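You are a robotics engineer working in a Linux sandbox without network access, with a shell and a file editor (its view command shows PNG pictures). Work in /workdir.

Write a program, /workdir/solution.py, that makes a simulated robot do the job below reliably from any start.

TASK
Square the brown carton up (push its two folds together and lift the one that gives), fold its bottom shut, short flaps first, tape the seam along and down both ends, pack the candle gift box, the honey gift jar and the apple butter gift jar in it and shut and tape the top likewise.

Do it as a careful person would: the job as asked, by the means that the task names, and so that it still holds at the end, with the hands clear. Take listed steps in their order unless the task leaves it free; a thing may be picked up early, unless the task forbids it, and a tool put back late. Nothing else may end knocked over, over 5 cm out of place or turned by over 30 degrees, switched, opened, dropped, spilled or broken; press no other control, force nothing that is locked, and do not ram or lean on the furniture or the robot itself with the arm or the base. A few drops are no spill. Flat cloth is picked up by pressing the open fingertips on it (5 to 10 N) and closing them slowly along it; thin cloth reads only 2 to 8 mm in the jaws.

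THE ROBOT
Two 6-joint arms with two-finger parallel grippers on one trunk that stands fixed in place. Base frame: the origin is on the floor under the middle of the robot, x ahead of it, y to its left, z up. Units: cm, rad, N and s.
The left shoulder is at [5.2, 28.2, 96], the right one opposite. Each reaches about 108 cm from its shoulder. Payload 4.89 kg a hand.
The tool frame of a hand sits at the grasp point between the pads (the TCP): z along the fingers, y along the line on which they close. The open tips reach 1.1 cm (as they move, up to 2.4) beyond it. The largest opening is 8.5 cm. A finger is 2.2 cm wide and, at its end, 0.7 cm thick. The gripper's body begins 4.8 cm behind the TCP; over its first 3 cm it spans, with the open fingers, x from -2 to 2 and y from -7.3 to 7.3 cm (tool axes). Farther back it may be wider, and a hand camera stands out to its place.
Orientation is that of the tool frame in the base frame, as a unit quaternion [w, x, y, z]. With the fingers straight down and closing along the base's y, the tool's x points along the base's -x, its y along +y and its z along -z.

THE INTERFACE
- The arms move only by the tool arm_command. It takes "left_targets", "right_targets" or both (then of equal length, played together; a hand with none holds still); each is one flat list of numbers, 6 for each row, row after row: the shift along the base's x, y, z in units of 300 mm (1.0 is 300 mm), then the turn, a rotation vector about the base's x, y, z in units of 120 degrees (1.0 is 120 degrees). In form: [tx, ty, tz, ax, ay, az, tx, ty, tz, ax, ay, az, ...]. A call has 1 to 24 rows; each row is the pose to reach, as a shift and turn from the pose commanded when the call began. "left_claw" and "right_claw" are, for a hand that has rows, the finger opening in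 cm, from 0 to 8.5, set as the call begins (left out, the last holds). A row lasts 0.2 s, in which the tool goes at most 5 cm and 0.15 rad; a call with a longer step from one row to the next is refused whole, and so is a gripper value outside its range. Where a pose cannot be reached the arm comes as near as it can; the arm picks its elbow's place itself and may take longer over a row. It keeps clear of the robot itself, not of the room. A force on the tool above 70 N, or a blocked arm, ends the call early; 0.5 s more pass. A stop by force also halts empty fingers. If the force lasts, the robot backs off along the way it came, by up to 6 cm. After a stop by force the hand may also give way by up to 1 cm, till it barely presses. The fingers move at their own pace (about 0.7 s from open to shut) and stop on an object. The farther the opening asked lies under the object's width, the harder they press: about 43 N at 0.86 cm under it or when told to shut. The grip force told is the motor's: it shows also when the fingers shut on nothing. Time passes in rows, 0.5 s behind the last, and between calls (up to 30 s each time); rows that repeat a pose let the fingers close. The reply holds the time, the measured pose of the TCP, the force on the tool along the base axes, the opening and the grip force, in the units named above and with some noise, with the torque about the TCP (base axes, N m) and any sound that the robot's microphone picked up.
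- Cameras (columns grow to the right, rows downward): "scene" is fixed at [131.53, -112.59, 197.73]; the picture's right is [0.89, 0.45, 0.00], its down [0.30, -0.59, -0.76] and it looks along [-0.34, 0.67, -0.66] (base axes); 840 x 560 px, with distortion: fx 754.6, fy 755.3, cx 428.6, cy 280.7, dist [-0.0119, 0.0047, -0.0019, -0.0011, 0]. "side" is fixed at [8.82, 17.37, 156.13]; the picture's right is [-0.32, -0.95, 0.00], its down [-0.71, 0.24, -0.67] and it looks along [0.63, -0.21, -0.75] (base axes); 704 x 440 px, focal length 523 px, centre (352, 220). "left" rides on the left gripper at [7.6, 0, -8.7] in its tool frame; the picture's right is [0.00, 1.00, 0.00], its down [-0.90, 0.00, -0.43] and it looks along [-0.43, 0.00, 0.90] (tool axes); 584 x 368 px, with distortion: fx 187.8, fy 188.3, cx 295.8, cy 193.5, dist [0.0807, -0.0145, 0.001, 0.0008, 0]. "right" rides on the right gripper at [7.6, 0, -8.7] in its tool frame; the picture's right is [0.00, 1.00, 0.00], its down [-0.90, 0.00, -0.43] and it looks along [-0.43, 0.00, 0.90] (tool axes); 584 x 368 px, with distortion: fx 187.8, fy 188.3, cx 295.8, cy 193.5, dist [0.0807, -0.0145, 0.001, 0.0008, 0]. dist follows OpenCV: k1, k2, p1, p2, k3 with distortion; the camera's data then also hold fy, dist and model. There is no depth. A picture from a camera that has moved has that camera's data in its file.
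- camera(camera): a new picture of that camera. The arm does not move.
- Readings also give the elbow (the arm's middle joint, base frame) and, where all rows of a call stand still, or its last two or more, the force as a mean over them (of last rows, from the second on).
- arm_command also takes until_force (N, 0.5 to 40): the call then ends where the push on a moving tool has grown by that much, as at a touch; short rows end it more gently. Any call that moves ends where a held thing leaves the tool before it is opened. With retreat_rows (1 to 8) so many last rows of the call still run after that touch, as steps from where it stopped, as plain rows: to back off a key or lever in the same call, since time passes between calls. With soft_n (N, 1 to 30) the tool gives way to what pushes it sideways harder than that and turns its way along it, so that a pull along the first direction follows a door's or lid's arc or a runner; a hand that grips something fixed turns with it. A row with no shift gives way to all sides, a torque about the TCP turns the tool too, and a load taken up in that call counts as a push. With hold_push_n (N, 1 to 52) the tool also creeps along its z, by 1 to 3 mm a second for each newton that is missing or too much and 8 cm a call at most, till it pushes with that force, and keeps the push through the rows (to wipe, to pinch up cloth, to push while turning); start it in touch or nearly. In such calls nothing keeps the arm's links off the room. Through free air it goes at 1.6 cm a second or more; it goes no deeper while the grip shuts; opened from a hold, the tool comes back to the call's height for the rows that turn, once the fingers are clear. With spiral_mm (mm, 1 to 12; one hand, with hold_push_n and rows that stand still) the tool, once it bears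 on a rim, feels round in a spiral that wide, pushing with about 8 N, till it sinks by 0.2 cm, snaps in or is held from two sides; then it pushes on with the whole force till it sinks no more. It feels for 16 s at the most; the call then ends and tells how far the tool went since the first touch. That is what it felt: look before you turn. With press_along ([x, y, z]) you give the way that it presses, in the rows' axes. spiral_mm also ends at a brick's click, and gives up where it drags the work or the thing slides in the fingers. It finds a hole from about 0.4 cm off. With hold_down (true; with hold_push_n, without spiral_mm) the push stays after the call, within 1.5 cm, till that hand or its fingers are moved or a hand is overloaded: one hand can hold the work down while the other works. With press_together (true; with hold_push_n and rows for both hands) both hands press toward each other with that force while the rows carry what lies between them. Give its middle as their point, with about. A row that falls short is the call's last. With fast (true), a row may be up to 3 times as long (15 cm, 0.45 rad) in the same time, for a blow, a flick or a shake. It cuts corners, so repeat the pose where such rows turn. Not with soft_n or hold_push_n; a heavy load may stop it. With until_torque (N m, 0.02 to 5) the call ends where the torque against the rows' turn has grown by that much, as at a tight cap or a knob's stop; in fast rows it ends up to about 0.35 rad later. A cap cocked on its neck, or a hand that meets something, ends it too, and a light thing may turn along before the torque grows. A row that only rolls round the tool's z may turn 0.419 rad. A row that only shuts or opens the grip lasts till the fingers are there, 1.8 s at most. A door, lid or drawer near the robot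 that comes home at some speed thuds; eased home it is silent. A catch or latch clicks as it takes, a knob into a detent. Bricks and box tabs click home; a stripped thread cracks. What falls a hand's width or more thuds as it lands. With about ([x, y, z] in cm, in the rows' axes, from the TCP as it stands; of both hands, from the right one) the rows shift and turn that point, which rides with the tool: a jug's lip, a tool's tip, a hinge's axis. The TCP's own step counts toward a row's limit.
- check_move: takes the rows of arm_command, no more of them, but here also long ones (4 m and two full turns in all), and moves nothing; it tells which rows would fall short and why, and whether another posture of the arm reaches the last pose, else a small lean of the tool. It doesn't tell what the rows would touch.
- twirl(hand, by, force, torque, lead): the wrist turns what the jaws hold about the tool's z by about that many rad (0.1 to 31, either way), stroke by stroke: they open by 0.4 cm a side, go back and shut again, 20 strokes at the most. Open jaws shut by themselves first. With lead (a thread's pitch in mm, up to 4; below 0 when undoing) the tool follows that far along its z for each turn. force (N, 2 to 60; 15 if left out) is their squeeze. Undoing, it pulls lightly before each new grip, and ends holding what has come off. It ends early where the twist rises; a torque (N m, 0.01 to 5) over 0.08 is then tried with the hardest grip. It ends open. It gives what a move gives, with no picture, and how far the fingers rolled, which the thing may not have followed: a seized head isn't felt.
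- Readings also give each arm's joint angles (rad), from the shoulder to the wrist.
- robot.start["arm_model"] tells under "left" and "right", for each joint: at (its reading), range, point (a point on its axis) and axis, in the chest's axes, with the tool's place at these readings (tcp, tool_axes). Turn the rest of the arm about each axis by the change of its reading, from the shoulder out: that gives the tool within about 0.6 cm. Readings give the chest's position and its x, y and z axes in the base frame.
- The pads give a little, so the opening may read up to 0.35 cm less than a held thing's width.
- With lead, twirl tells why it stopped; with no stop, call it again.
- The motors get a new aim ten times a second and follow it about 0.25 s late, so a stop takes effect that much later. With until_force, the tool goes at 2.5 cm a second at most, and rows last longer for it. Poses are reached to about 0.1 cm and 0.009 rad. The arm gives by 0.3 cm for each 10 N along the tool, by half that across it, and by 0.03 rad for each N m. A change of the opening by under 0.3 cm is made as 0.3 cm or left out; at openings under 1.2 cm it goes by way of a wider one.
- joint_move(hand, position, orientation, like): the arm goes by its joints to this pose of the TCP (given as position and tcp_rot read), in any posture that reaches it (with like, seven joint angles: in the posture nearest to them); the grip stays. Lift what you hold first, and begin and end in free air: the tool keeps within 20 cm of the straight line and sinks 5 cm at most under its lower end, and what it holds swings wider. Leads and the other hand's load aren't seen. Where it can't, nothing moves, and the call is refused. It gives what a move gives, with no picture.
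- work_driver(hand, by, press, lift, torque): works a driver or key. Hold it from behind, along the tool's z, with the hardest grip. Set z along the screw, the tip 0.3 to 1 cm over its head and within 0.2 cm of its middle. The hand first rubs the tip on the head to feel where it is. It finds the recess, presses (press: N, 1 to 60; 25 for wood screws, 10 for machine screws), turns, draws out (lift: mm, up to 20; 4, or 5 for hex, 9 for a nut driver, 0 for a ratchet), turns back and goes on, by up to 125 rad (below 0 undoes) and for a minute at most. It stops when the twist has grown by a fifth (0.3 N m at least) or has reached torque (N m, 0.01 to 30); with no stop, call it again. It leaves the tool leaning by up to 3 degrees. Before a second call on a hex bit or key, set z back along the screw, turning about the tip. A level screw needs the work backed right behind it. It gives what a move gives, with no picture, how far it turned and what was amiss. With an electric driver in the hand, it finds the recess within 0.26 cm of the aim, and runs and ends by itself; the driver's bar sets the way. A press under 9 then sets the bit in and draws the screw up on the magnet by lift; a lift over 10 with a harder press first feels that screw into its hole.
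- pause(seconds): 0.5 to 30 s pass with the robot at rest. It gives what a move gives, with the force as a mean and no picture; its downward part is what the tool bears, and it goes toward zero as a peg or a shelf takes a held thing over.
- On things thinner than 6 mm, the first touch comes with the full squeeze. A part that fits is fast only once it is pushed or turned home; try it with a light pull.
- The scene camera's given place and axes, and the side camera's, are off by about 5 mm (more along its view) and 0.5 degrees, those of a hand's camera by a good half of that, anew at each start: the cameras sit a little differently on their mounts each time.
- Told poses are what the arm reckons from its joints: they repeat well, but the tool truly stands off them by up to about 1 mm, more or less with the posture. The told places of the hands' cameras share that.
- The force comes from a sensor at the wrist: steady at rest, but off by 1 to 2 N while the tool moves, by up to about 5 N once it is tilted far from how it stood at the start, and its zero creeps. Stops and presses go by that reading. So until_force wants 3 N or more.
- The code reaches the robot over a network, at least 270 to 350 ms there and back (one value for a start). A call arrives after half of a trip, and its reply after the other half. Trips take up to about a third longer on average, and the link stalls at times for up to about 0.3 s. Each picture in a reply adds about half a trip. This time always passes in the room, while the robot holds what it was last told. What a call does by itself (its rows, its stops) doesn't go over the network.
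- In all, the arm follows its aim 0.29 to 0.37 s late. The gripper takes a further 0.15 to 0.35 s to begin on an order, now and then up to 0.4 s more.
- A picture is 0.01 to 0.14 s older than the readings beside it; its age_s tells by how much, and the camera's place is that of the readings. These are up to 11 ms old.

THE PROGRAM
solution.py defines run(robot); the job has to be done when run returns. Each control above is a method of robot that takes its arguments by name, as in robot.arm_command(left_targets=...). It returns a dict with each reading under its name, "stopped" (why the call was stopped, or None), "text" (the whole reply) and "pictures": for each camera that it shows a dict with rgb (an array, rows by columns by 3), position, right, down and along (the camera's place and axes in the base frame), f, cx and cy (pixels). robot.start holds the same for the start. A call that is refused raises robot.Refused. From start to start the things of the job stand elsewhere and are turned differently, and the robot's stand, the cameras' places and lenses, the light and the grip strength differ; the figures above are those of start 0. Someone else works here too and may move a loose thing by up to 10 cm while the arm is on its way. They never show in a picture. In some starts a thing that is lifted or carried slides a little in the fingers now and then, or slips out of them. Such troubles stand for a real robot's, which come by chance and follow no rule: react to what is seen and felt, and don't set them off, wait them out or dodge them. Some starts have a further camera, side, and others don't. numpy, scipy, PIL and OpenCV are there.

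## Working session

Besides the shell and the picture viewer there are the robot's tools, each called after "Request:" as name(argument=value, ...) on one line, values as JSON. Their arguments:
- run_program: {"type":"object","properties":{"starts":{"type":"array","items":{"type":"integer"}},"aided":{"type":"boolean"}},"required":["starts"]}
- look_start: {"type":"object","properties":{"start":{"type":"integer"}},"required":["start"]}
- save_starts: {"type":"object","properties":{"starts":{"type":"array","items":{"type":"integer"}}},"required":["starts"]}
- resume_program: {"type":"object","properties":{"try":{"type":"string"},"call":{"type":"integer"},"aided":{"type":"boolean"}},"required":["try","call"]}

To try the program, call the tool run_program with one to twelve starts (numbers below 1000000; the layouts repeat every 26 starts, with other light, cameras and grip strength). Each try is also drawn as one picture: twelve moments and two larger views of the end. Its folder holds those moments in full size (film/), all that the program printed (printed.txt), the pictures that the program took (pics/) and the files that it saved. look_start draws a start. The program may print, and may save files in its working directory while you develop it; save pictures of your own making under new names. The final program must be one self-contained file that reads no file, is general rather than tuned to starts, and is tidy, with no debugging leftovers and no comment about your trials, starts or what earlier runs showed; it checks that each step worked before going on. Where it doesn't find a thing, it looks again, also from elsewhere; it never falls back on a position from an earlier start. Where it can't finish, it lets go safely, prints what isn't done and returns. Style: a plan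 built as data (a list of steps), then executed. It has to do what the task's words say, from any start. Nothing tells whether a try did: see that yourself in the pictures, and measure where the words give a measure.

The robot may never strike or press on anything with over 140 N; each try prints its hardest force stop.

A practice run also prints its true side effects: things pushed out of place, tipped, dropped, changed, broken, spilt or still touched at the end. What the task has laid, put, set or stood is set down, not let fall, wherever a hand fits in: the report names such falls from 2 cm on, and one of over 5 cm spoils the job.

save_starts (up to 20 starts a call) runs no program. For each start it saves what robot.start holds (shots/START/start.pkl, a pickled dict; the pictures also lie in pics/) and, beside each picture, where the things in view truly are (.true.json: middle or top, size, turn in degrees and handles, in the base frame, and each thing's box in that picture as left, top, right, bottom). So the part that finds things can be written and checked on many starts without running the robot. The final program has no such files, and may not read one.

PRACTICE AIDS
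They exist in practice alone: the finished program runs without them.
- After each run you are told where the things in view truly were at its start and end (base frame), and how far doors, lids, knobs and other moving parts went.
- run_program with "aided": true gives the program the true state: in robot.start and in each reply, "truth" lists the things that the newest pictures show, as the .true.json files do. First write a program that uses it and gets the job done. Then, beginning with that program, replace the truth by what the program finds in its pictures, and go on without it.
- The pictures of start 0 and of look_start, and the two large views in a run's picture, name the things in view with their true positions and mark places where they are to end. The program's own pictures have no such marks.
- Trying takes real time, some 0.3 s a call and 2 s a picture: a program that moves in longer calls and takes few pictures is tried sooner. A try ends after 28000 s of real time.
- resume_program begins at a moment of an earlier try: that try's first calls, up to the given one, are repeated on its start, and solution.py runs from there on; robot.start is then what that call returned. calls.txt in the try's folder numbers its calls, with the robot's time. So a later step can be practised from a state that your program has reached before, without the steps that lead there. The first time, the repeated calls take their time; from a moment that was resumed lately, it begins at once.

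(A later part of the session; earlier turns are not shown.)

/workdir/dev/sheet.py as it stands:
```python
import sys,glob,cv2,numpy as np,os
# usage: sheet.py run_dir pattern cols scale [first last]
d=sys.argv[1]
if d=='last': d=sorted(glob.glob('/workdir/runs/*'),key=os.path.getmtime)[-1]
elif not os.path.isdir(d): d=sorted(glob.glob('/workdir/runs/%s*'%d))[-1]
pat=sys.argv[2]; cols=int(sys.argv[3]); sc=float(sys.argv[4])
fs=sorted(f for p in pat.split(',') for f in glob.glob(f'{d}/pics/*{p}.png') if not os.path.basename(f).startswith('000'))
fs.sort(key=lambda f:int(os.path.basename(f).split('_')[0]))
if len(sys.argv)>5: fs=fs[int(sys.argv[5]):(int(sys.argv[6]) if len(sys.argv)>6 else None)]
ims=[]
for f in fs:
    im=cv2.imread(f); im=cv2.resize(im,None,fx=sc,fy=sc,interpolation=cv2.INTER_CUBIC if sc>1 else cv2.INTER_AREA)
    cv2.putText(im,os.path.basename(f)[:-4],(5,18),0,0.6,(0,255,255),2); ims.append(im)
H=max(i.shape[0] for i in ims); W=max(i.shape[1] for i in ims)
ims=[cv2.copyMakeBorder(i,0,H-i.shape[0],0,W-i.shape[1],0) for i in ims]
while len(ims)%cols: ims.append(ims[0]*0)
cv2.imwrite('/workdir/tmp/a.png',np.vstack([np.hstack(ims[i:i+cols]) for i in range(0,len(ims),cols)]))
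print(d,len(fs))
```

View /workdir/tmp/bot.png

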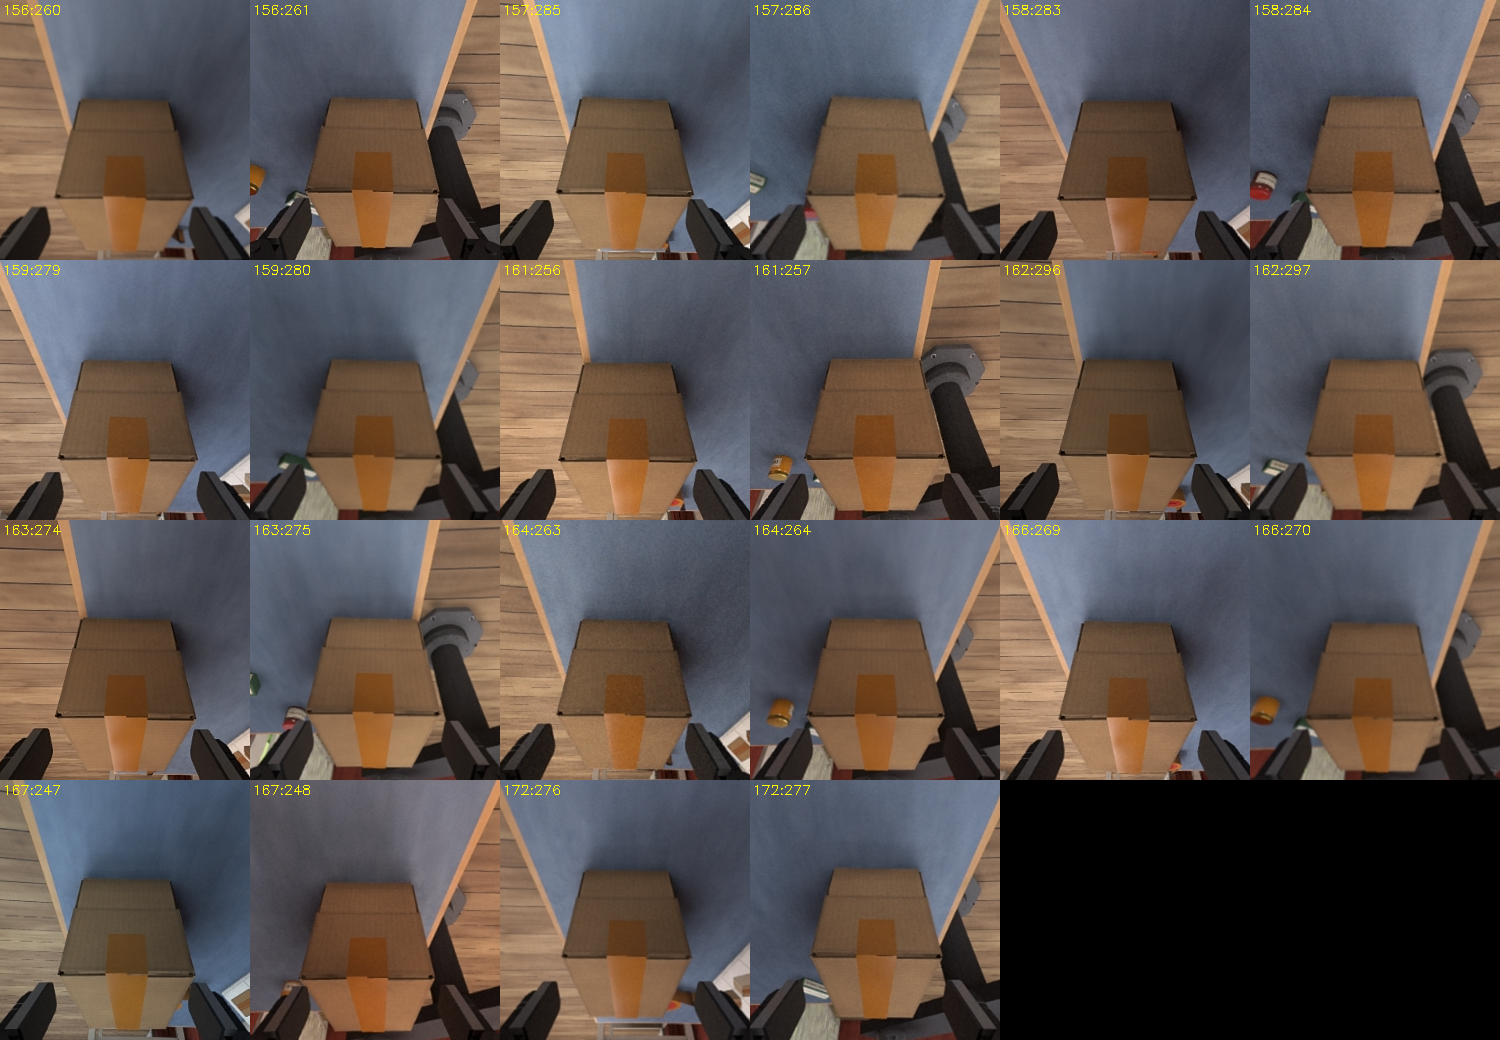

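View /workdir/tmp/top.png

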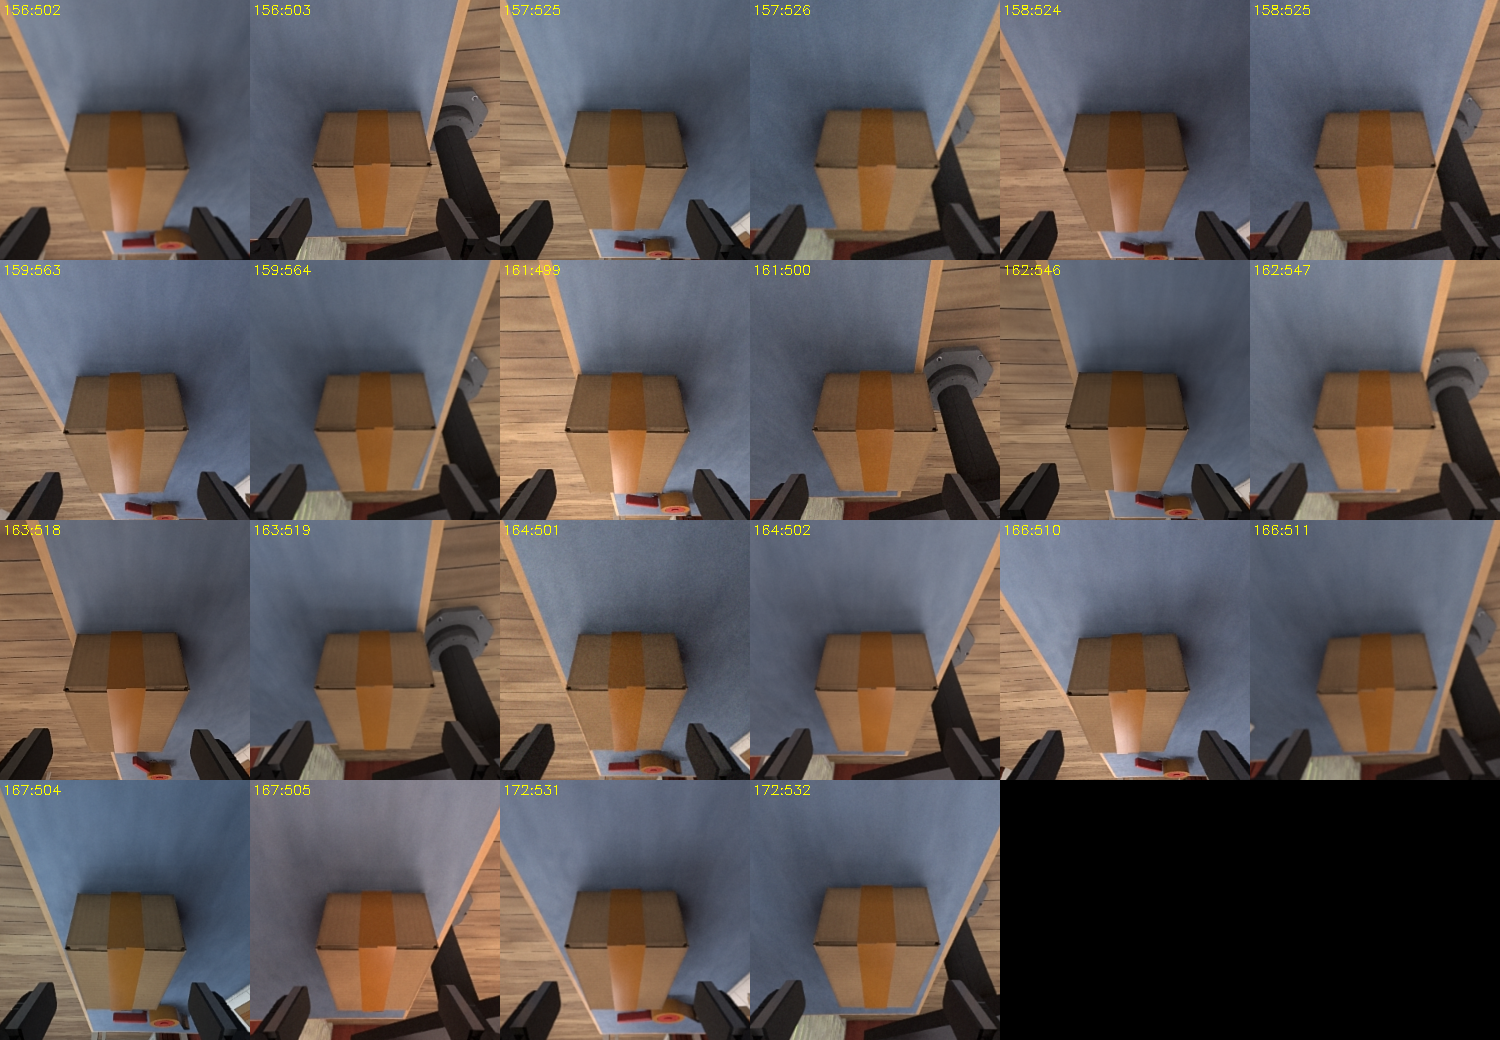

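View /workdir/tmp/in.png

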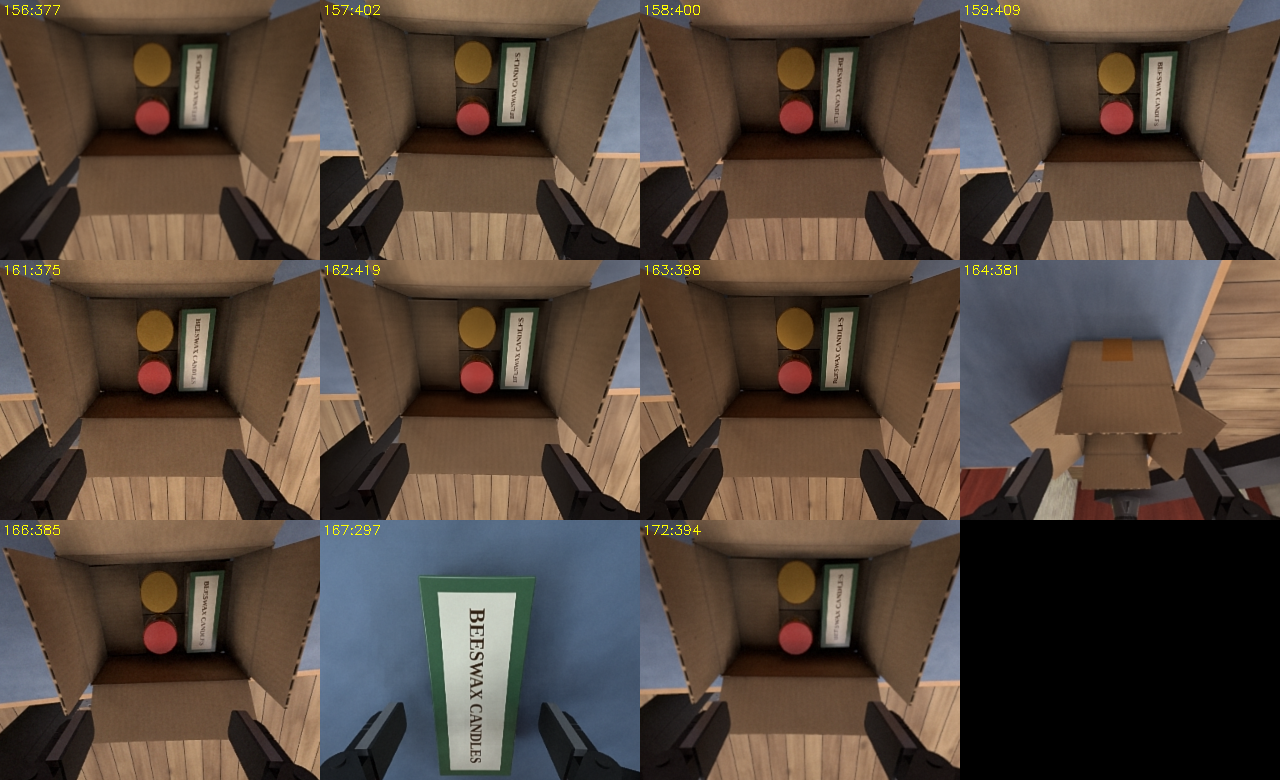

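```bash
cd /workdir; cat tmp/sheet.py; ls runs/102_start164/pics | grep png | awk -F_ '$1>360 && $1<390' | tr '\n' ' '; echo; ls runs/102_start167/pics | grep png | awk -F_ '$1>350 && $1<400' | tr '\n' ' '; echo; wc -l src/*; sed -n '195,260p' runs/102_start165/calls.txt | cut -c1-200
```

```text
import sys,glob,cv2,numpy as np
d='/workdir/runs/'+sys.argv[1]+'/pics/'; ims=[]
for n in sys.argv[2:]:
    f=glob.glob(d+'%03d_*.png'%int(n))[0]; im=cv2.resize(cv2.imread(f),(380,240),interpolation=cv2.INTER_AREA)
    cv2.putText(im,n,(2,14),0,.5,(0,255,255),1); ims.append(im)
while len(ims)%4: ims.append(ims[0]*0)
cv2.imwrite('/workdir/tmp/a.png',np.vstack([np.hstack(ims[i:i+4]) for i in range(0,len(ims),4)]))
361_left.png 363_left.png 375_left.png 376_right.png 378_left.png 380_left.png 381_right.png 
362_left.png 363_right.png 365_left.png 367_left.png 368_right.png 378_left.png 379_right.png 392_left.png 393_right.png 395_right.png 397_right.png 
   154 src/1_base.py
   330 src/2_arms.py
   282 src/3_sight.py
    96 src/4_bench.py
   165 src/5_eyes.py
   282 src/6_poses.py
   200 src/7_carton.py
   200 src/8a_gifts.py
   522 src/8b_gun.py
    67 src/9_plan.py
  2298 total
195 525.2 s arm_command
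196 527.3 s arm_command
197 529.5 s arm_command
198 531.8 s arm_command
199 533.9 s arm_command
200 539.5 s arm_command
201 541.2 s arm_command
202 543.9 s arm_command
203 547.0 s arm_command
204 550.2 s arm_command
205 553.2 s arm_command
206 556.0 s arm_command
207 558.2 s arm_command
208 564.2 s arm_command
209 565.9 s arm_command
210 567.5 s arm_command
211 568.9 s arm_command
212 570.2 s arm_command
213 571.7 s arm_command
214 573.2 s arm_command
215 574.6 s arm_command
216 576.2 s arm_command
217 578.0 s arm_command
218 579.9 s arm_command
219 581.4 s arm_command
220 583.0 s arm_command
221 584.8 s arm_command
222 586.6 s arm_command
223 588.7 s arm_command
224 591.0 s arm_command
225 592.5 s arm_command
226 598.4 s arm_command
227 602.3 s arm_command
228 602.7 s camera
229 606.1 s arm_command
230 606.4 s camera
231 612.6 s arm_command
232 615.2 s arm_command
233 615.7 s camera
234 618.9 s arm_command
235 619.3 s camera
236 619.9 s camera
237 620.5 s camera
238 626.1 s arm_command
239 626.6 s camera
240 629.5 s arm_command
241 629.8 s camera
242 632.9 s arm_command
243 635.1 s arm_command
244 638.0 s arm_command
245 638.4 s camera
246 641.2 s arm_command
247 641.7 s camera
248 644.7 s arm_command
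249 646.9 s arm_command
250 649.7 s arm_command
251 650.1 s camera
252 653.1 s arm_command
253 653.5 s camera
254 656.5 s arm_command
255 658.7 s arm_command
256 661.6 s arm_command
257 662.0 s camera
258 664.9 s arm_command
259 665.3 s camera
260 668.3 s arm_command
```

```bash
cd /workdir; cat src/8b_gun*
```

```text
# ---------------------------------------------------------------- handling the tape gun

# A drag: where the gun lies, which of its points is drawn which way, the fingers' poses, and where it lies after.
Drag = namedtuple('Drag', 'worth start rank way first last after')


def over_grip(grip, distance=9.0):
    """The pose from which the fingers come over the handle."""
    return moved(grip, grip.R @ (GUN_GRIP.R[2] * distance - (0, 0, 3)))


def tipping_poses(spot):
    """Shut fingertips coming down beside the hub of a gun on edge, then pushing it on and upward, as it tilts."""
    points = [spot.at(ROLL[0], v, z) for v, z in ((8, 19), (8, 8.3), (4, 8.3), (0, 10.4), (-5, 10.4))]
    for tilt in range(0, 51, 5):
        R = leaning(outward('right', points[1]), tilt)
        poses = [Pose(point - R[:, 2] * tip_reach(0), R) for point in points]
        if room('right', *poses) > 2.5:
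            break
    return poses


def flipping_poses(spot):
    """The hand on the end of the handle: raising it until the gun hangs, and, rolled over, laying it down again."""
    up = [Pose(spot.at(u, 0, z), camera_over(leaning(spot.u, tilt)))
          for u, z, tilt in ((-3, 3.3, 45), (-1, 14, 45), (9, 31, 50))]
    down = [Pose(spot.at(u, 0, z), leaning(spot.u, tilt))
            for u, z, tilt in ((9, 31, 50), (11, 29.5, 62), (3, 20, 50), (-1.5, 12, 40), (-3, 3.6, 30))]
    return up, down


def gun_stations(kind, spot):
    """What the right hand has to reach in order to take the gun, or to right it, where it lies."""
    if kind in (GUN, GUN_ON_NOSE):
        grip = gun_grip_pose(kind, spot)
        return [Station({'right': pose}) for pose in (grip, over_grip(grip))]
    if kind is GUN_PLATE_UP:
        up, down = flipping_poses(spot)
        swung = [(0, beside, 18, 6.0) for beside in (-14, 14)]
        stations = [Station({'right': pose}) for pose in (up[0], up[-1], down[1], down[-1])]
        return stations + [Station({'right': down[0]}, swung)]
    return [Station({'right': pose}) for pose in tipping_poses(spot)[1::3]]


def drag_points(kind, spot):
    """Points on a lying gun by which to drag it: the end of the handle, the roll, its near rim, the roller."""
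    mirror = vec(1, 1 if kind is GUN else -1, 1)
    roll = ROLL * mirror + UP * 5.3
    rim = roll - 4.5 * spot.axes @ outward('right', spot.world(roll))
    return [vec(-5, 0, 4.6), roll, rim, ROLLER * mirror + UP * 5.8]


def dragged(spot, point, way, length):
    """Where the gun comes to lie when a point of it is drawn along a heading."""
    lever, yaw = 0.8 * (point[:2] - (11, 0)), spot.yaw
    for _ in range(length):
        yaw += math.degrees((lever[0] * sin(way - yaw) - lever[1] * cos(way - yaw)) / (25 + lever @ lever))
    return Spot(*(spot.world(point) + heading(way) * length)[:2], yaw).step(*-point[:2])


def slid_grip(slide):
    """The hand in the gun's frame after the roll has shifted by slide[:3] and the gun has pitched about it."""
    R = spin(vec(0, 1, 0), 5 * slide[3])
    return Pose(ROLL + R @ (GUN_GRIP.p - ROLL) - slide[:3], R @ GUN_GRIP.R)


class TapeGun:
    """Fetches the tape gun with the right hand however it lies, follows it in the fingers, and puts it back."""
    AROUND = ('table', GUN.name)

    def __init__(self, arms, eyes, planner):
        self.arms, self.eyes, self.planner, self.bench = arms, eyes, planner, planner.bench
        self.home, self.grip, self.first_sight, self.slide = None, GUN_GRIP, np.zeros(4), np.zeros(4)
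        self.drags = []

    def look(self):
        return self.eyes.inspect(lambda match: self.eyes.look_over('right', match.spot.at(9), 33), *GUNS)

    def clearance(self, spot):
        """The room that a gun lying at this spot has to the table's edge and to other things."""
        to_edge = self.planner.support(spot.step(8), 12, 3)
        return min(to_edge, self.bench.headroom(carpet(spot.step(9), 16, 6), self.AROUND))

    def ease(self, kind, spot):
        """The room that there is to take or right the gun at a spot."""
        ease = self.planner.margins(gun_stations(kind, spot), self.AROUND).min()
        if kind is GUN_ON_EDGE:
            landing = spot.step(0, -9)
            return min(ease, self.clearance(landing) + 3, FINGER_REACH - norm((landing.world(ROLL) - SHOULDER)[:2]))
        return ease

    def finger_on(self, point):
        """Shut fingertips on a point, as upright and as far beyond it as they can reach."""
        choices = []
        for beyond, tilt, turn in itertools.product((0.5, 0.1, -0.3), range(20, 71, 3), (-9, 9, -14, 14)):
            way = spin(UP, turn) @ outward('right', point)
            pose = touching(point + way * (1.1 * cos(tilt) + beyond), UP, camera_over(leaning(way, tilt)), 0)
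            choices.append((min(room('right', pose), 1.2) + 0.5 * beyond, pose))
        return max(choices, key=lambda choice: choice[0])[1]

    def in_vain(self, spot, rank, way):
        """Whether much the same drag has been tried and has left the gun where it is."""
        return any(spot.near(old.start, 1.0, 4) and rank == old.rank and cos(way - old.way) > 0.7 for old in self.drags)

    def best_drag(self, kind, spot):
        """The drag that helps most, if there is any."""
        def has_room(pose):
            return self.planner.margins([Station({'right': pose})], self.AROUND)[0] > 0.1

        choices = []
        for rank, point in enumerate(drag_points(kind, spot)):
            first = self.finger_on(spot.world(point))
            ways = [way for way in range(0, 360, 15) if not self.in_vain(spot, rank, way)]
            for way, length in itertools.product(ways, (4, 8, 13, 19)) if has_room(first) else ():
                after, last = dragged(spot, point, way, length), swept('right', first, heading(way) * length)
                if has_room(last):
                    halfway = self.clearance(dragged(spot, point, way, length // 2))
                    lack = min(self.clearance(after) - 3, 0) + min(halfway - min(self.clearance(spot), 0), 0)
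                    worth = min(self.ease(kind, after), 4) + 3 * lack - 0.05 * length - 0.3 * rank
                    choices.append(Drag(worth, spot, rank, way, first, last, after))
        return max(choices, key=lambda choice: choice.worth, default=None)

    def drag(self, kind, spot):
        arms, drag = self.arms, self.best_drag(kind, spot)
        if not drag:
            raise Trouble('the tape gun is out of reach')
        arms.travel({'right': moved(drag.first, UP * 4 - drag.first.R[:, 2] * 4)}, {'right': 0})
        arms.move({'right': moved(drag.first, UP * 2)}, step=1.5)
        early = arms.feel('right', -UP * 4, force=6)[2] - drag.first.p[2]
        if early > -1.5:
            self.drags.append(drag)
            arms.shift('right', -UP * 0.4)
            arms.move({'right': moved(drag.last, UP * (early - 0.4))}, step=0.6)
            self.eyes.expect(kind, drag.after)
        arms.shift('right', UP * 6 - drag.first.R[:, 2] * 2, step=1.5)

    def room_over(self, pose):
        """The room that the hand has in a pose and just above it."""
        stations = [Station({'right': moved(pose, UP * height)}) for height in (0, 6)]
        return self.planner.margins(stations, self.AROUND).min()

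    def hold_on_roll(self, kind, spot):
        """The best grip on the roll of a gun on edge, and the pose for it, leaning sideways if that is needed."""
        choices = []
        for grip, lean in itertools.product(ROLL_GRIPS, range(-24, 25, 6)):
            pose = gun_grip_pose(kind, spot, grip)
            pose = Pose(pose.p, spin(spot.u, lean) @ pose.R)
            choices.append((min(self.room_over(pose), 1.5) - abs(lean) / 40, grip, pose))
        _, grip, pose = max(choices, key=lambda choice: choice[0])
        if self.room_over(pose) < 0:
            raise Trouble('the tape gun is out of reach')
        return grip, pose

    def place_to_tip(self, kind, grip):
        """The roomiest spot to stand the gun on edge, to tip it over and to take it."""
        def worth(spot):
            rooms = self.room_over(gun_grip_pose(kind, spot, grip)), self.clearance(spot), self.ease(GUN_ON_EDGE, spot)
            return min(*rooms, 4) + 0.1 * min(self.ease(GUN, spot.step(0, -9)), 4)

        free = (self.bench.inset > 8) & (depth_inside(self.bench.heights(self.AROUND) <= 0) > 12)
        places = [place for place in Bench.CELLS[::5, ::5][free[::5, ::5]] if norm(place - SHOULDER) < FINGER_REACH]
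        return max((Spot(*place[:2], yaw).step(-ROLL[0]) for place in places for yaw in range(0, 360, 30)), key=worth)

    def carry(self, kind, spot):
        """Takes a gun that stands on edge by its roll, and stands it where there is room to tip it over."""
        arms, (grip, pose) = self.arms, self.hold_on_roll(kind, spot)
        goal = self.place_to_tip(kind, grip)
        arms.travel({'right': moved(pose, UP * 6)}, {'right': 8.5})
        arms.approach({'right': pose})
        arms.grip('right', kind, 4.0, 2 * GUN_HALF_WIDTH - 0.3, gun_load(grip))
        try:
            arms.lift('right', 4)
            arms.travel({'right': moved(gun_grip_pose(kind, goal, grip), UP * 4)})
            self.eyes.expect(kind, goal)
        finally:
            if arms.held['right']:
                arms.feel('right', -UP * (arms.aim['right'].p[2] - TABLE - 5))
                arms.release('right', 8.5)
                arms.lose('right', GUN)
        arms.lift('right', 6)

    def tip(self, spot):
        """Pushes a gun that stands on edge over onto its side plate."""
        above, beside, *through = tipping_poses(spot)
        self.arms.travel({'right': above}, {'right': 0})
        self.arms.approach({'right': beside})
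        self.arms.move(*({'right': pose} for pose in through), step=0.5, until=12)
        self.arms.shift('right', UP * 8)
        self.eyes.expect(GUN, spot.step(0, -9))

    def look_closely(self, kind):
        def look(match):
            return self.eyes.look_from({'right': over_grip(gun_grip_pose(kind, match.spot))})

        return self.eyes.inspect(look, kind, tolerance=2.0).spot

    def close_on(self, kind, grip, opening, load):
        self.arms.travel({'right': over_grip(grip)}, {'right': 6})
        self.arms.move({'right': over_grip(grip, 4)})
        self.arms.approach({'right': grip})
        self.arms.grip('right', kind, opening, 2.2, load)

    def flip(self):
        """Turns over a gun that lies plate up. Held lightly by the end of its handle, it pivots in the fingers."""
        spot = self.look_closely(GUN_PLATE_UP)
        up, down = flipping_poses(spot)
        self.close_on(GUN_PLATE_UP, up[0], 1.7, ())
        try:
            self.arms.move(*({'right': pose} for pose in up[1:]), step=1.0, turn=0.05)
            self.arms.swing('right', down[0], 1.7, turn=0.08)
            self.arms.move(*({'right': pose} for pose in down[1:]), step=0.7, turn=0.05)
        finally:
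            self.arms.release('right', 6)
        self.arms.shift('right', UP * 8 - spot.u * 4)
        self.eyes.expect(GUN, spot)

    def make_ready(self, needed=1.0):
        """Rights the gun and moves it until the hand has the needed room at its handle. Tells how it lies then."""
        for _ in range(12):
            kind, spot = self.look()[:2]
            ease = self.ease(kind, spot)
            if kind in (GUN, GUN_ON_NOSE) and ease > needed:
                return kind
            self.arms.travel({'left': aside('left')})
            if kind is GUN_PLATE_UP and ease > 1.0:
                self.flip()
            elif kind in (GUN, GUN_PLATE_UP):
                self.drag(kind, spot)
            elif self.ease(GUN_ON_EDGE, spot) > 1.0:
                self.tip(spot)
            else:
                self.carry(kind, spot)
        raise Trouble('the tape gun does not come to lie where it can be taken')

    def sight(self):
        """How the gun sits in the fingers by the hand's camera, in the terms of slid_grip."""
        hand, view = self.arms.pose('right'), self.eyes.take('right')[0]
        parts = (HUB, TAPE._replace(look='held tape'), HANDLE._replace(points=np.maximum(HANDLE.points, (2, -9, -9))))

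        def misfit(slide):
            grip = slid_grip(slide)
            shape = [Part(part.look, hand.p + (part.points - grip.p) @ grip.R @ hand.R.T) for part in parts]
            return -sum(float((mask * votes).sum()) for mask, votes in view.outline(shape))

        slide = np.zeros(4)
        for size in (1.0, 0.3):
            options = {'initial_simplex': slide + size * np.eye(5, 4, -1), 'xatol': 0.01, 'fatol': 1.0}
            slide = minimize(misfit, slide, method='Nelder-Mead', options=options).x
        return slide

    def follow(self):
        """Takes note if the gun has slid in the fingers. Tells whether they still hold it well enough for work."""
        slide = self.sight() - self.first_sight
        if np.abs(slide - self.slide).max() > 0.4:
            before, after = slid_grip(self.slide), slid_grip(slide)
            self.slide, self.grip = slide, Pose(self.grip.p + after.p - before.p, after.R)
            self.arms.load['right'] = gun_load(self.grip)
        along, beside, high = self.grip.p - GUN_GRIP.p
        return -4.5 < along < 2 and abs(beside) < 0.8 and abs(high) < 1.0 and abs(5 * slide[3]) < 12

    def fallen(self):
        return GUN.name in self.arms.lost

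    def take(self):
        kind = self.make_ready()
        spot = self.look_closely(kind) if kind is GUN else self.eyes.spot(kind)
        if not self.home or kind is GUN and not self.fallen() and not self.in_the_way():
            self.home = spot
        self.close_on(GUN, gun_grip_pose(kind, spot), 0, gun_load(GUN_GRIP))
        self.grip, self.first_sight, self.slide = GUN_GRIP, self.sight(), np.zeros(4)
        self.arms.lift('right', 4)

    def resting_place(self):
        """Its home, or the nearest free spot to that where the hand can lay it down as it holds it now."""
        def worth(change):
            spot = self.home.step(*change)
            grip = gun_grip_pose(GUN, spot, self.grip)
            lack = min(room('right', grip, moved(grip, UP * 5)) - 0.3, 0) + min(self.clearance(spot) + 2, 0)
            return lack - 0.01 * norm(change * (1, 1, 0.3))

        return self.home.step(*climb(worth, vec(0, 0, 0), (1, 1, 3), [(-30, 30)] * 3, 8, 1))

    def put_back(self):
        arms = self.arms
        if arms.held['right'] is GUN:
            spot = self.resting_place()
            arms.travel({'right': moved(gun_grip_pose(GUN, spot, self.grip), UP * 5)})
            self.follow()
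            grip = gun_grip_pose(GUN, spot, self.grip)
            arms.move({'right': moved(grip, UP * 2.5)}, step=1.0)
            arms.feel('right', -UP * 4.5, force=3.5)
            arms.release('right', 6)
            arms.shift('right', UP * 6 - grip.R[:, 2] * 4)
            self.eyes.expect(GUN, spot)

    def in_the_way(self):
        return np.linalg.norm((extent(self.eyes.known[GUN.name]) - self.planner.work.p)[:, :2], axis=1).min() < 27

    def clear_away(self):
        """Finds the gun if it has slipped from the hand, and takes it away if it lies near the carton."""
        self.put_back()
        if self.eyes.astray(GUN):
            self.eyes.hunt(*GUNS)
        if self.home and self.in_the_way():
            self.take()
            self.put_back()

    def tidy(self):
        """Lays the gun on its plate at its home again if it has fallen."""
        self.clear_away()
        if self.make_ready(-math.inf) is not GUN or self.fallen() and not self.eyes.spot(GUN).near(self.home, 4, 25):
            self.take()
            self.put_back()


# ---------------------------------------------------------------- reaching a gun that lies too far away

def rake_grip(box):
    """The right hand low on the near end of the candle box, so that the box lengthens the fingers."""
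    return Pose(box.at(-4.6, 0, 2.2), camera_over(leaning(box.u, 62)))


def pointing(place):
    """Heading away from the right shoulder, and a little aside, to keep the wrist off the end of its range."""
    return Spot(*place[:2], bearing(outward('right', place)) + 11)


def rake_pose(gun, gap=0.0):
    """The hand with the side of the box against the end of the gun's handle, and as far past it as the arm allows."""
    for beyond in np.arange(2.5, -0.6, -0.25):
        box = pointing(gun.at(-6.2, -1)).step(beyond - 6, -2.4 - gap)
        grip, edge, dip = rake_grip(box), box.at(6), spin(box.v, 9)
        pose = Pose(edge + UP * 1.5 + dip @ (grip.p - edge), dip @ grip.R)
        if room('right', pose) > 0.2:
            break
    return pose


class Rake:
    """Swings the gun's handle toward the robot with the candle box, if the fingers alone cannot get at the gun."""

    def __init__(self, arms, eyes, planner, gifts, gun):
        self.arms, self.eyes, self.planner, self.gifts, self.gun = arms, eyes, planner, gifts, gun

    def needed(self, gun):
        return self.gun.ease(GUN, gun) <= 1 and not self.gun.best_drag(GUN, gun)

    def suits(self, box):
        stations = [Station({'right': moved(rake_grip(box), UP * height)}) for height in (0, 8)]
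        return min(self.planner.margins(stations, without).min() - least
                   for without, least in (((CANDLES.name,), 0.1), (('table', CANDLES.name), 1.2))) > 0

    def take(self):
        """Lays the box so that it points away from the right shoulder, and takes it by its end. Tells the grip."""
        arms, gifts, width = self.arms, self.gifts, HANDLING[CANDLES.name].width
        gifts.recover(CANDLES)
        hand = gifts.hands_for(CANDLES)[0]
        box = next(filter(self.suits, map(pointing, self.planner.parkings(CANDLES, hand, -math.inf))), None)
        if box is None:
            raise Trouble('there is no place to take the candle box by its end')
        gifts.pick(hand, CANDLES)
        gifts.put_on_table(hand, CANDLES, box.p, [box.yaw])
        arms.travel({'left': aside('left', 40)})
        seen = self.eyes.inspect_from('right', moved(rake_grip(box), UP * 8 - box.u * 4), CANDLES)
        grip = rake_grip(Spot(*seen.p[:2], box.yaw + wrap(seen.yaw - box.yaw, 180)))
        arms.approach({'right': grip})
        load = [(*(seen.at(u, 0, 1.6) - grip.p) @ grip.R, 3.0) for u in (-3, 3)]
        arms.grip('right', CANDLES, width - 0.45, width, load)
        arms.shift('right', UP * 8)
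        return grip

    def swing(self, gun):
        track = [gun.step(11.7 + angle / 10, 0, -angle).step(-11) for angle in range(0, 46, 5)]
        self.arms.travel({'right': moved(rake_pose(gun, 1.5), UP * 7)})
        self.arms.approach({'right': rake_pose(gun, 1.5)})
        self.arms.move(*({'right': rake_pose(spot)} for spot in track), {'right': rake_pose(track[-1], 2)}, step=0.4)
        self.arms.shift('right', UP * 6)
        self.eyes.expect(GUN, track[-1])

    def fetch(self):
        if self.needed(self.eyes.spot(GUN)) and self.needed(self.gun.look().spot):
            if room('right', rake_pose(self.eyes.spot(GUN), 1.5)) < 0:
                raise Trouble('the tape gun is out of reach')
            grip = self.take()
            try:
                self.swing(self.eyes.spot(GUN))
            finally:
                if self.arms.held['right']:
                    self.gifts.set_down('right', CANDLES, grip, 4)
            self.arms.lose('right', CANDLES)
            if self.needed(self.gun.look().spot):
                raise Trouble('the tape gun has not come within reach')
        self.gifts.clear_the_way()


# ---------------------------------------------------------------- taping

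class Taper:
    """Lays a strip of tape over the carton's seam."""
    PRESS, HOLD, TAB, WAITING = 6.5, 17.0, 5.4, END + 13

    def __init__(self, arms, eyes, carton, gun):
        self.arms, self.eyes, self.carton, self.gun = arms, eyes, carton, gun

    def at(self, spot, *place):
        return {'right': roller_pose(spot, *place, self.gun.grip)}

    def check_hold(self):
        if not self.gun.follow():
            raise Slipped('the tape gun has slid too far in the fingers')

    def gauge(self, spot):
        """Touches the table with the roller, to learn how far it stands from the hand."""
        self.arms.travel(self.at(spot, self.WAITING, 5, 90, 0, 0))
        self.check_hold()
        self.arms.move(self.at(spot, self.WAITING, 2, 90, 0, 0), step=1.5)
        early = self.arms.feel('right', -UP * 4, force=3.5)[2] - self.at(spot, self.WAITING, 0, 90, 0, 0)['right'].p[2]
        self.gun.grip = moved(self.gun.grip, vec(-early, 0, 0))
        self.arms.shift('right', UP * 3)

    def shut_flaps(self, spot, hinge):
        self.arms.travel({'left': moved(straddle(spot, hinge, 30)[0], UP * 5)}, {'left': 8.5})
        for angle in (30, 40, 47, 55, 65, 80, 90):
            pose, opening = straddle(spot, hinge, angle)
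            self.arms.move({'left': pose}, step=0.4, claws={'left': opening})

    def hold_down(self):
        """Presses the left hand on the shut flaps, firmly enough that the roller cannot push the carton away."""
        for _ in range(5):
            missing = self.HOLD - self.arms.force('left')[2]
            if missing < 3:
                return
            self.arms.shift('left', -UP * min(0.03 * missing, 0.4), step=0.3)

    def roll(self, spot, track, facing, rest, press):
        """Rolls along a face through (u, z, lean), adjusting the press to the force felt. Tells the last press."""
        normal = spot.u * cos(facing) + UP * sin(facing)
        for u, z, lean in track:
            self.arms.move(self.at(spot, u, z, facing, press, lean), step=0.6, turn=0.08)
            press = float(np.clip(press + 0.5 * (self.PRESS - (self.arms.force('right') - rest) @ normal), -10, 30))
        return press

    def up_far_end(self, spot, top):
        """Sets the tape on the far end and rolls it up onto the top. Tells the force of the hanging gun."""
        arms, at, low = self.arms, partial(self.at, spot), top - self.TAB
        arms.move(at(END + 2.5, low, 0, 0, 0), step=2.0)
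        self.check_hold()
        arms.move(at(END + 2.5, low, 0, 0, 0))
        rest = arms.force('right')
        far = END + (arms.feel('right', -spot.u * 4.5, force=3) - at(END, low, 0, 0, 0)['right'].p) @ spot.u
        self.check_hold()
        self.hold_down()
        self.roll(spot, [(far, z, 0) for z in (low, low, top - 4.3, top - 2.5, top - 1)], 0, rest, self.PRESS)
        arms.move(*(at(far - 0.45 + 0.45 * cos(facing), top - 0.45 + 0.45 * sin(facing), facing, self.PRESS, 0)
                    for facing in range(15, 91, 15)), step=0.25)
        return rest

    def along_seam(self, spot, top, rest):
        """Rolls along the top. Once the tape holds the flaps, the left hand makes room and pins the carton."""
        arms, pin = self.arms, pin_pose(spot, top)
        press = self.roll(spot, [(u, top, 0) for u in (10, 8.5, 6, 3)], 90, rest, self.PRESS + 3)
        arms.shift('left', UP * 3, step=0.5)
        arms.shift('left', spot.v * 10 - spot.u * 8 + UP * 3)
        arms.swing('left', moved(pin, spot.v * 6 - spot.u * 5 + UP * 4), 0)
        arms.move({'left': moved(pin, UP * 1.5)})
        arms.move({'left': moved(pin, -UP * 0.9)}, step=0.3)
        track = [(u, top, lean) for u, lean in ((0, 8), (-3, 17), (-6, 25), (-8.5, 31), (-10.6, 35))]
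        self.roll(spot, track, 90, rest, press)

    def down_near_end(self, spot, top, rest):
        """Takes the roller round the near edge without a load, rolls down, and tilts the gun until its blade cuts."""
        arms, at, near = self.arms, partial(self.at, spot), -END - 0.25
        arms.move(*(at(near + 0.2 + 0.2 * cos(facing), top - 0.1 + 0.2 * sin(facing), facing, 0, lean)
                    for facing, lean in ((90, 38), (120, 44), (150, 50), (180, 56))), step=0.4)
        for _ in range(5):
            arms.move(at(near, top - 1.1, 180, 0, 56), step=0.4)
            if (arms.force('right') - rest)[2] < 8:
                break
            near -= 0.35
            arms.move(at(near + 0.35, top, 180, 0, 56), at(near, top, 180, 0, 56), step=0.4)
        track = [(near + 0.45, top - down, 56) for down in (1.4, 1.4, 2.4, 3.5, 4.6, self.TAB)]
        press = self.roll(spot, track, 180, arms.force('right'), self.PRESS)
        arms.heard = ''
        for lean in (52, 48, 46, *range(44, 37, -1)):
            arms.move(at(*track[-1][:2], 180, press - 3, lean), step=0.4)
            if 'snap' in arms.heard:
                break
        arms.shift('right', -spot.u * (4 if 'snap' in arms.heard else 14), step=1.0)

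    def lay_strip(self, kind, spot, hinge):
        arms, at, top = self.arms, partial(self.at, spot), hinge + 0.4
        self.gauge(spot)
        self.shut_flaps(spot, hinge)
        self.hold_down()
        rest = self.up_far_end(spot, top)
        self.along_seam(spot, top, rest)
        self.down_near_end(spot, top, rest)
        self.eyes.expect(kind, spot, (90, 90, 90, 90))
        arms.shift('left', UP * 4, step=1.0)
        arms.shift('left', spot.v * 12 + UP * 6)
        arms.move(at(-END - 4, top + 5, 180, 0, 42), at(END + 4, top + 5, 90, 0, 0),
                  at(self.WAITING, top - 2, 90, 0, 0), at(self.WAITING, 5, 90, 0, 0), step=2.0)

    def look_by_left(self, kind):
        return self.eyes.inspect(lambda match: self.eyes.look_from({'left': watch_poses(match)['left']}), kind).spot

    def tape(self, kind, hinge):
        if self.eyes.astray(GUN):
            self.look_by_left(kind)
        self.gun.clear_away()
        spot = self.carton.settle(kind).spot
        if self.eyes.sees_tape(spot, hinge + 0.4):
            return
        self.gun.take()
        if not self.look_by_left(kind).near(spot, 1.5, 3):
            raise Trouble('the carton has moved')
        self.lay_strip(kind, spot, hinge)
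        self.gun.put_back()
        if not self.eyes.sees_tape(self.carton.look(kind).spot, hinge + 0.4):
            raise Trouble('the tape does not run along the seam and down both ends')
```

```bash
cd /workdir; cat src/9_plan*
```

```text
# ---------------------------------------------------------------- the job

Step = namedtuple('Step', 'what do')
TRIES = 5


class Job:
    def __init__(self, robot):
        self.bench = Bench()
        self.arms = Arms(robot, self.bench)
        self.eyes = Eyes(robot, self.arms, self.bench)
        self.planner = Planner(self.eyes, self.bench)
        self.carton = Carton(self.arms, self.eyes, self.planner)
        self.gifts = Gifts(self.arms, self.eyes, self.planner, self.carton)
        self.gun = TapeGun(self.arms, self.eyes, self.planner)
        self.rake = Rake(self.arms, self.eyes, self.planner, self.gifts, self.gun)
        self.taper = Taper(self.arms, self.eyes, self.carton, self.gun)

    def plan(self):
        carton, gifts, taper = self.carton, self.gifts, self.taper
        return [Step('find the things', self.eyes.take_stock),
                Step('choose where to work', self.planner.choose),
                Step('clear the way', gifts.clear_the_way),
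                Step('bring the tape gun within reach', self.rake.fetch),
                Step('square the carton', carton.square),
                Step('turn it bottom up', partial(carton.turn, TUBE, BOTTOM_UP, (SIDE, HALF_TUBE))),
                Step('fold the short bottom flaps', partial(carton.fold_short_flaps, BOTTOM_UP, BOTTOM_HINGE)),
                Step('fold the long bottom flaps', partial(carton.fold_long_flaps, BOTTOM_UP, BOTTOM_HINGE, 0)),
                Step('tape the bottom', partial(taper.tape, BOTTOM_UP, BOTTOM_HINGE)),
                Step('lay the carton on its side', partial(carton.turn, BOTTOM_UP, LYING, (HALF_TUBE, SIDE))),
                Step('stand it on its bottom', partial(carton.turn, LYING, UPRIGHT, (SIDE, 6.3))),
                Step('spread the long top flaps', carton.spread_flaps),
                *(Step(f'pack the {kind.name}', partial(gifts.pack, kind)) for kind in GOODS),
                Step('fold the short top flaps', partial(carton.fold_short_flaps, UPRIGHT, TOP_HINGE)),
                Step('fold the long top flaps', partial(carton.fold_long_flaps, UPRIGHT, TOP_HINGE, -55)),
                Step('tape the top', partial(taper.tape, UPRIGHT, TOP_HINGE)),
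                Step('leave the tape gun in order', self.gun.tidy),
                Step('take the hands away', partial(self.arms.travel, {hand: aside(hand) for hand in HANDS}))]

    def let_go(self):
        """Gets the hands clear, and sets down whatever they hold."""
        actions = [partial(self.arms.back_off, hand) for hand in HANDS] + [self.gun.put_back, self.gifts.put_down_held]
        for action in actions:
            try:
                action()
            except Trouble as trouble:
                print(f'letting go: {trouble}')

    def attempt(self, step):
        for _ in range(TRIES):
            try:
                step.do()
                return True
            except Trouble as trouble:
                print(f'{step.what}: {trouble}')
                self.let_go()
        return False


def run(robot):
    job = Job(robot)
    plan = job.plan()
    for index, step in enumerate(plan):
        if not job.attempt(step):
            print('Not done: ' + '; '.join(left.what for left in plan[index:]))
            return
    print('The carton is packed and taped.')
```

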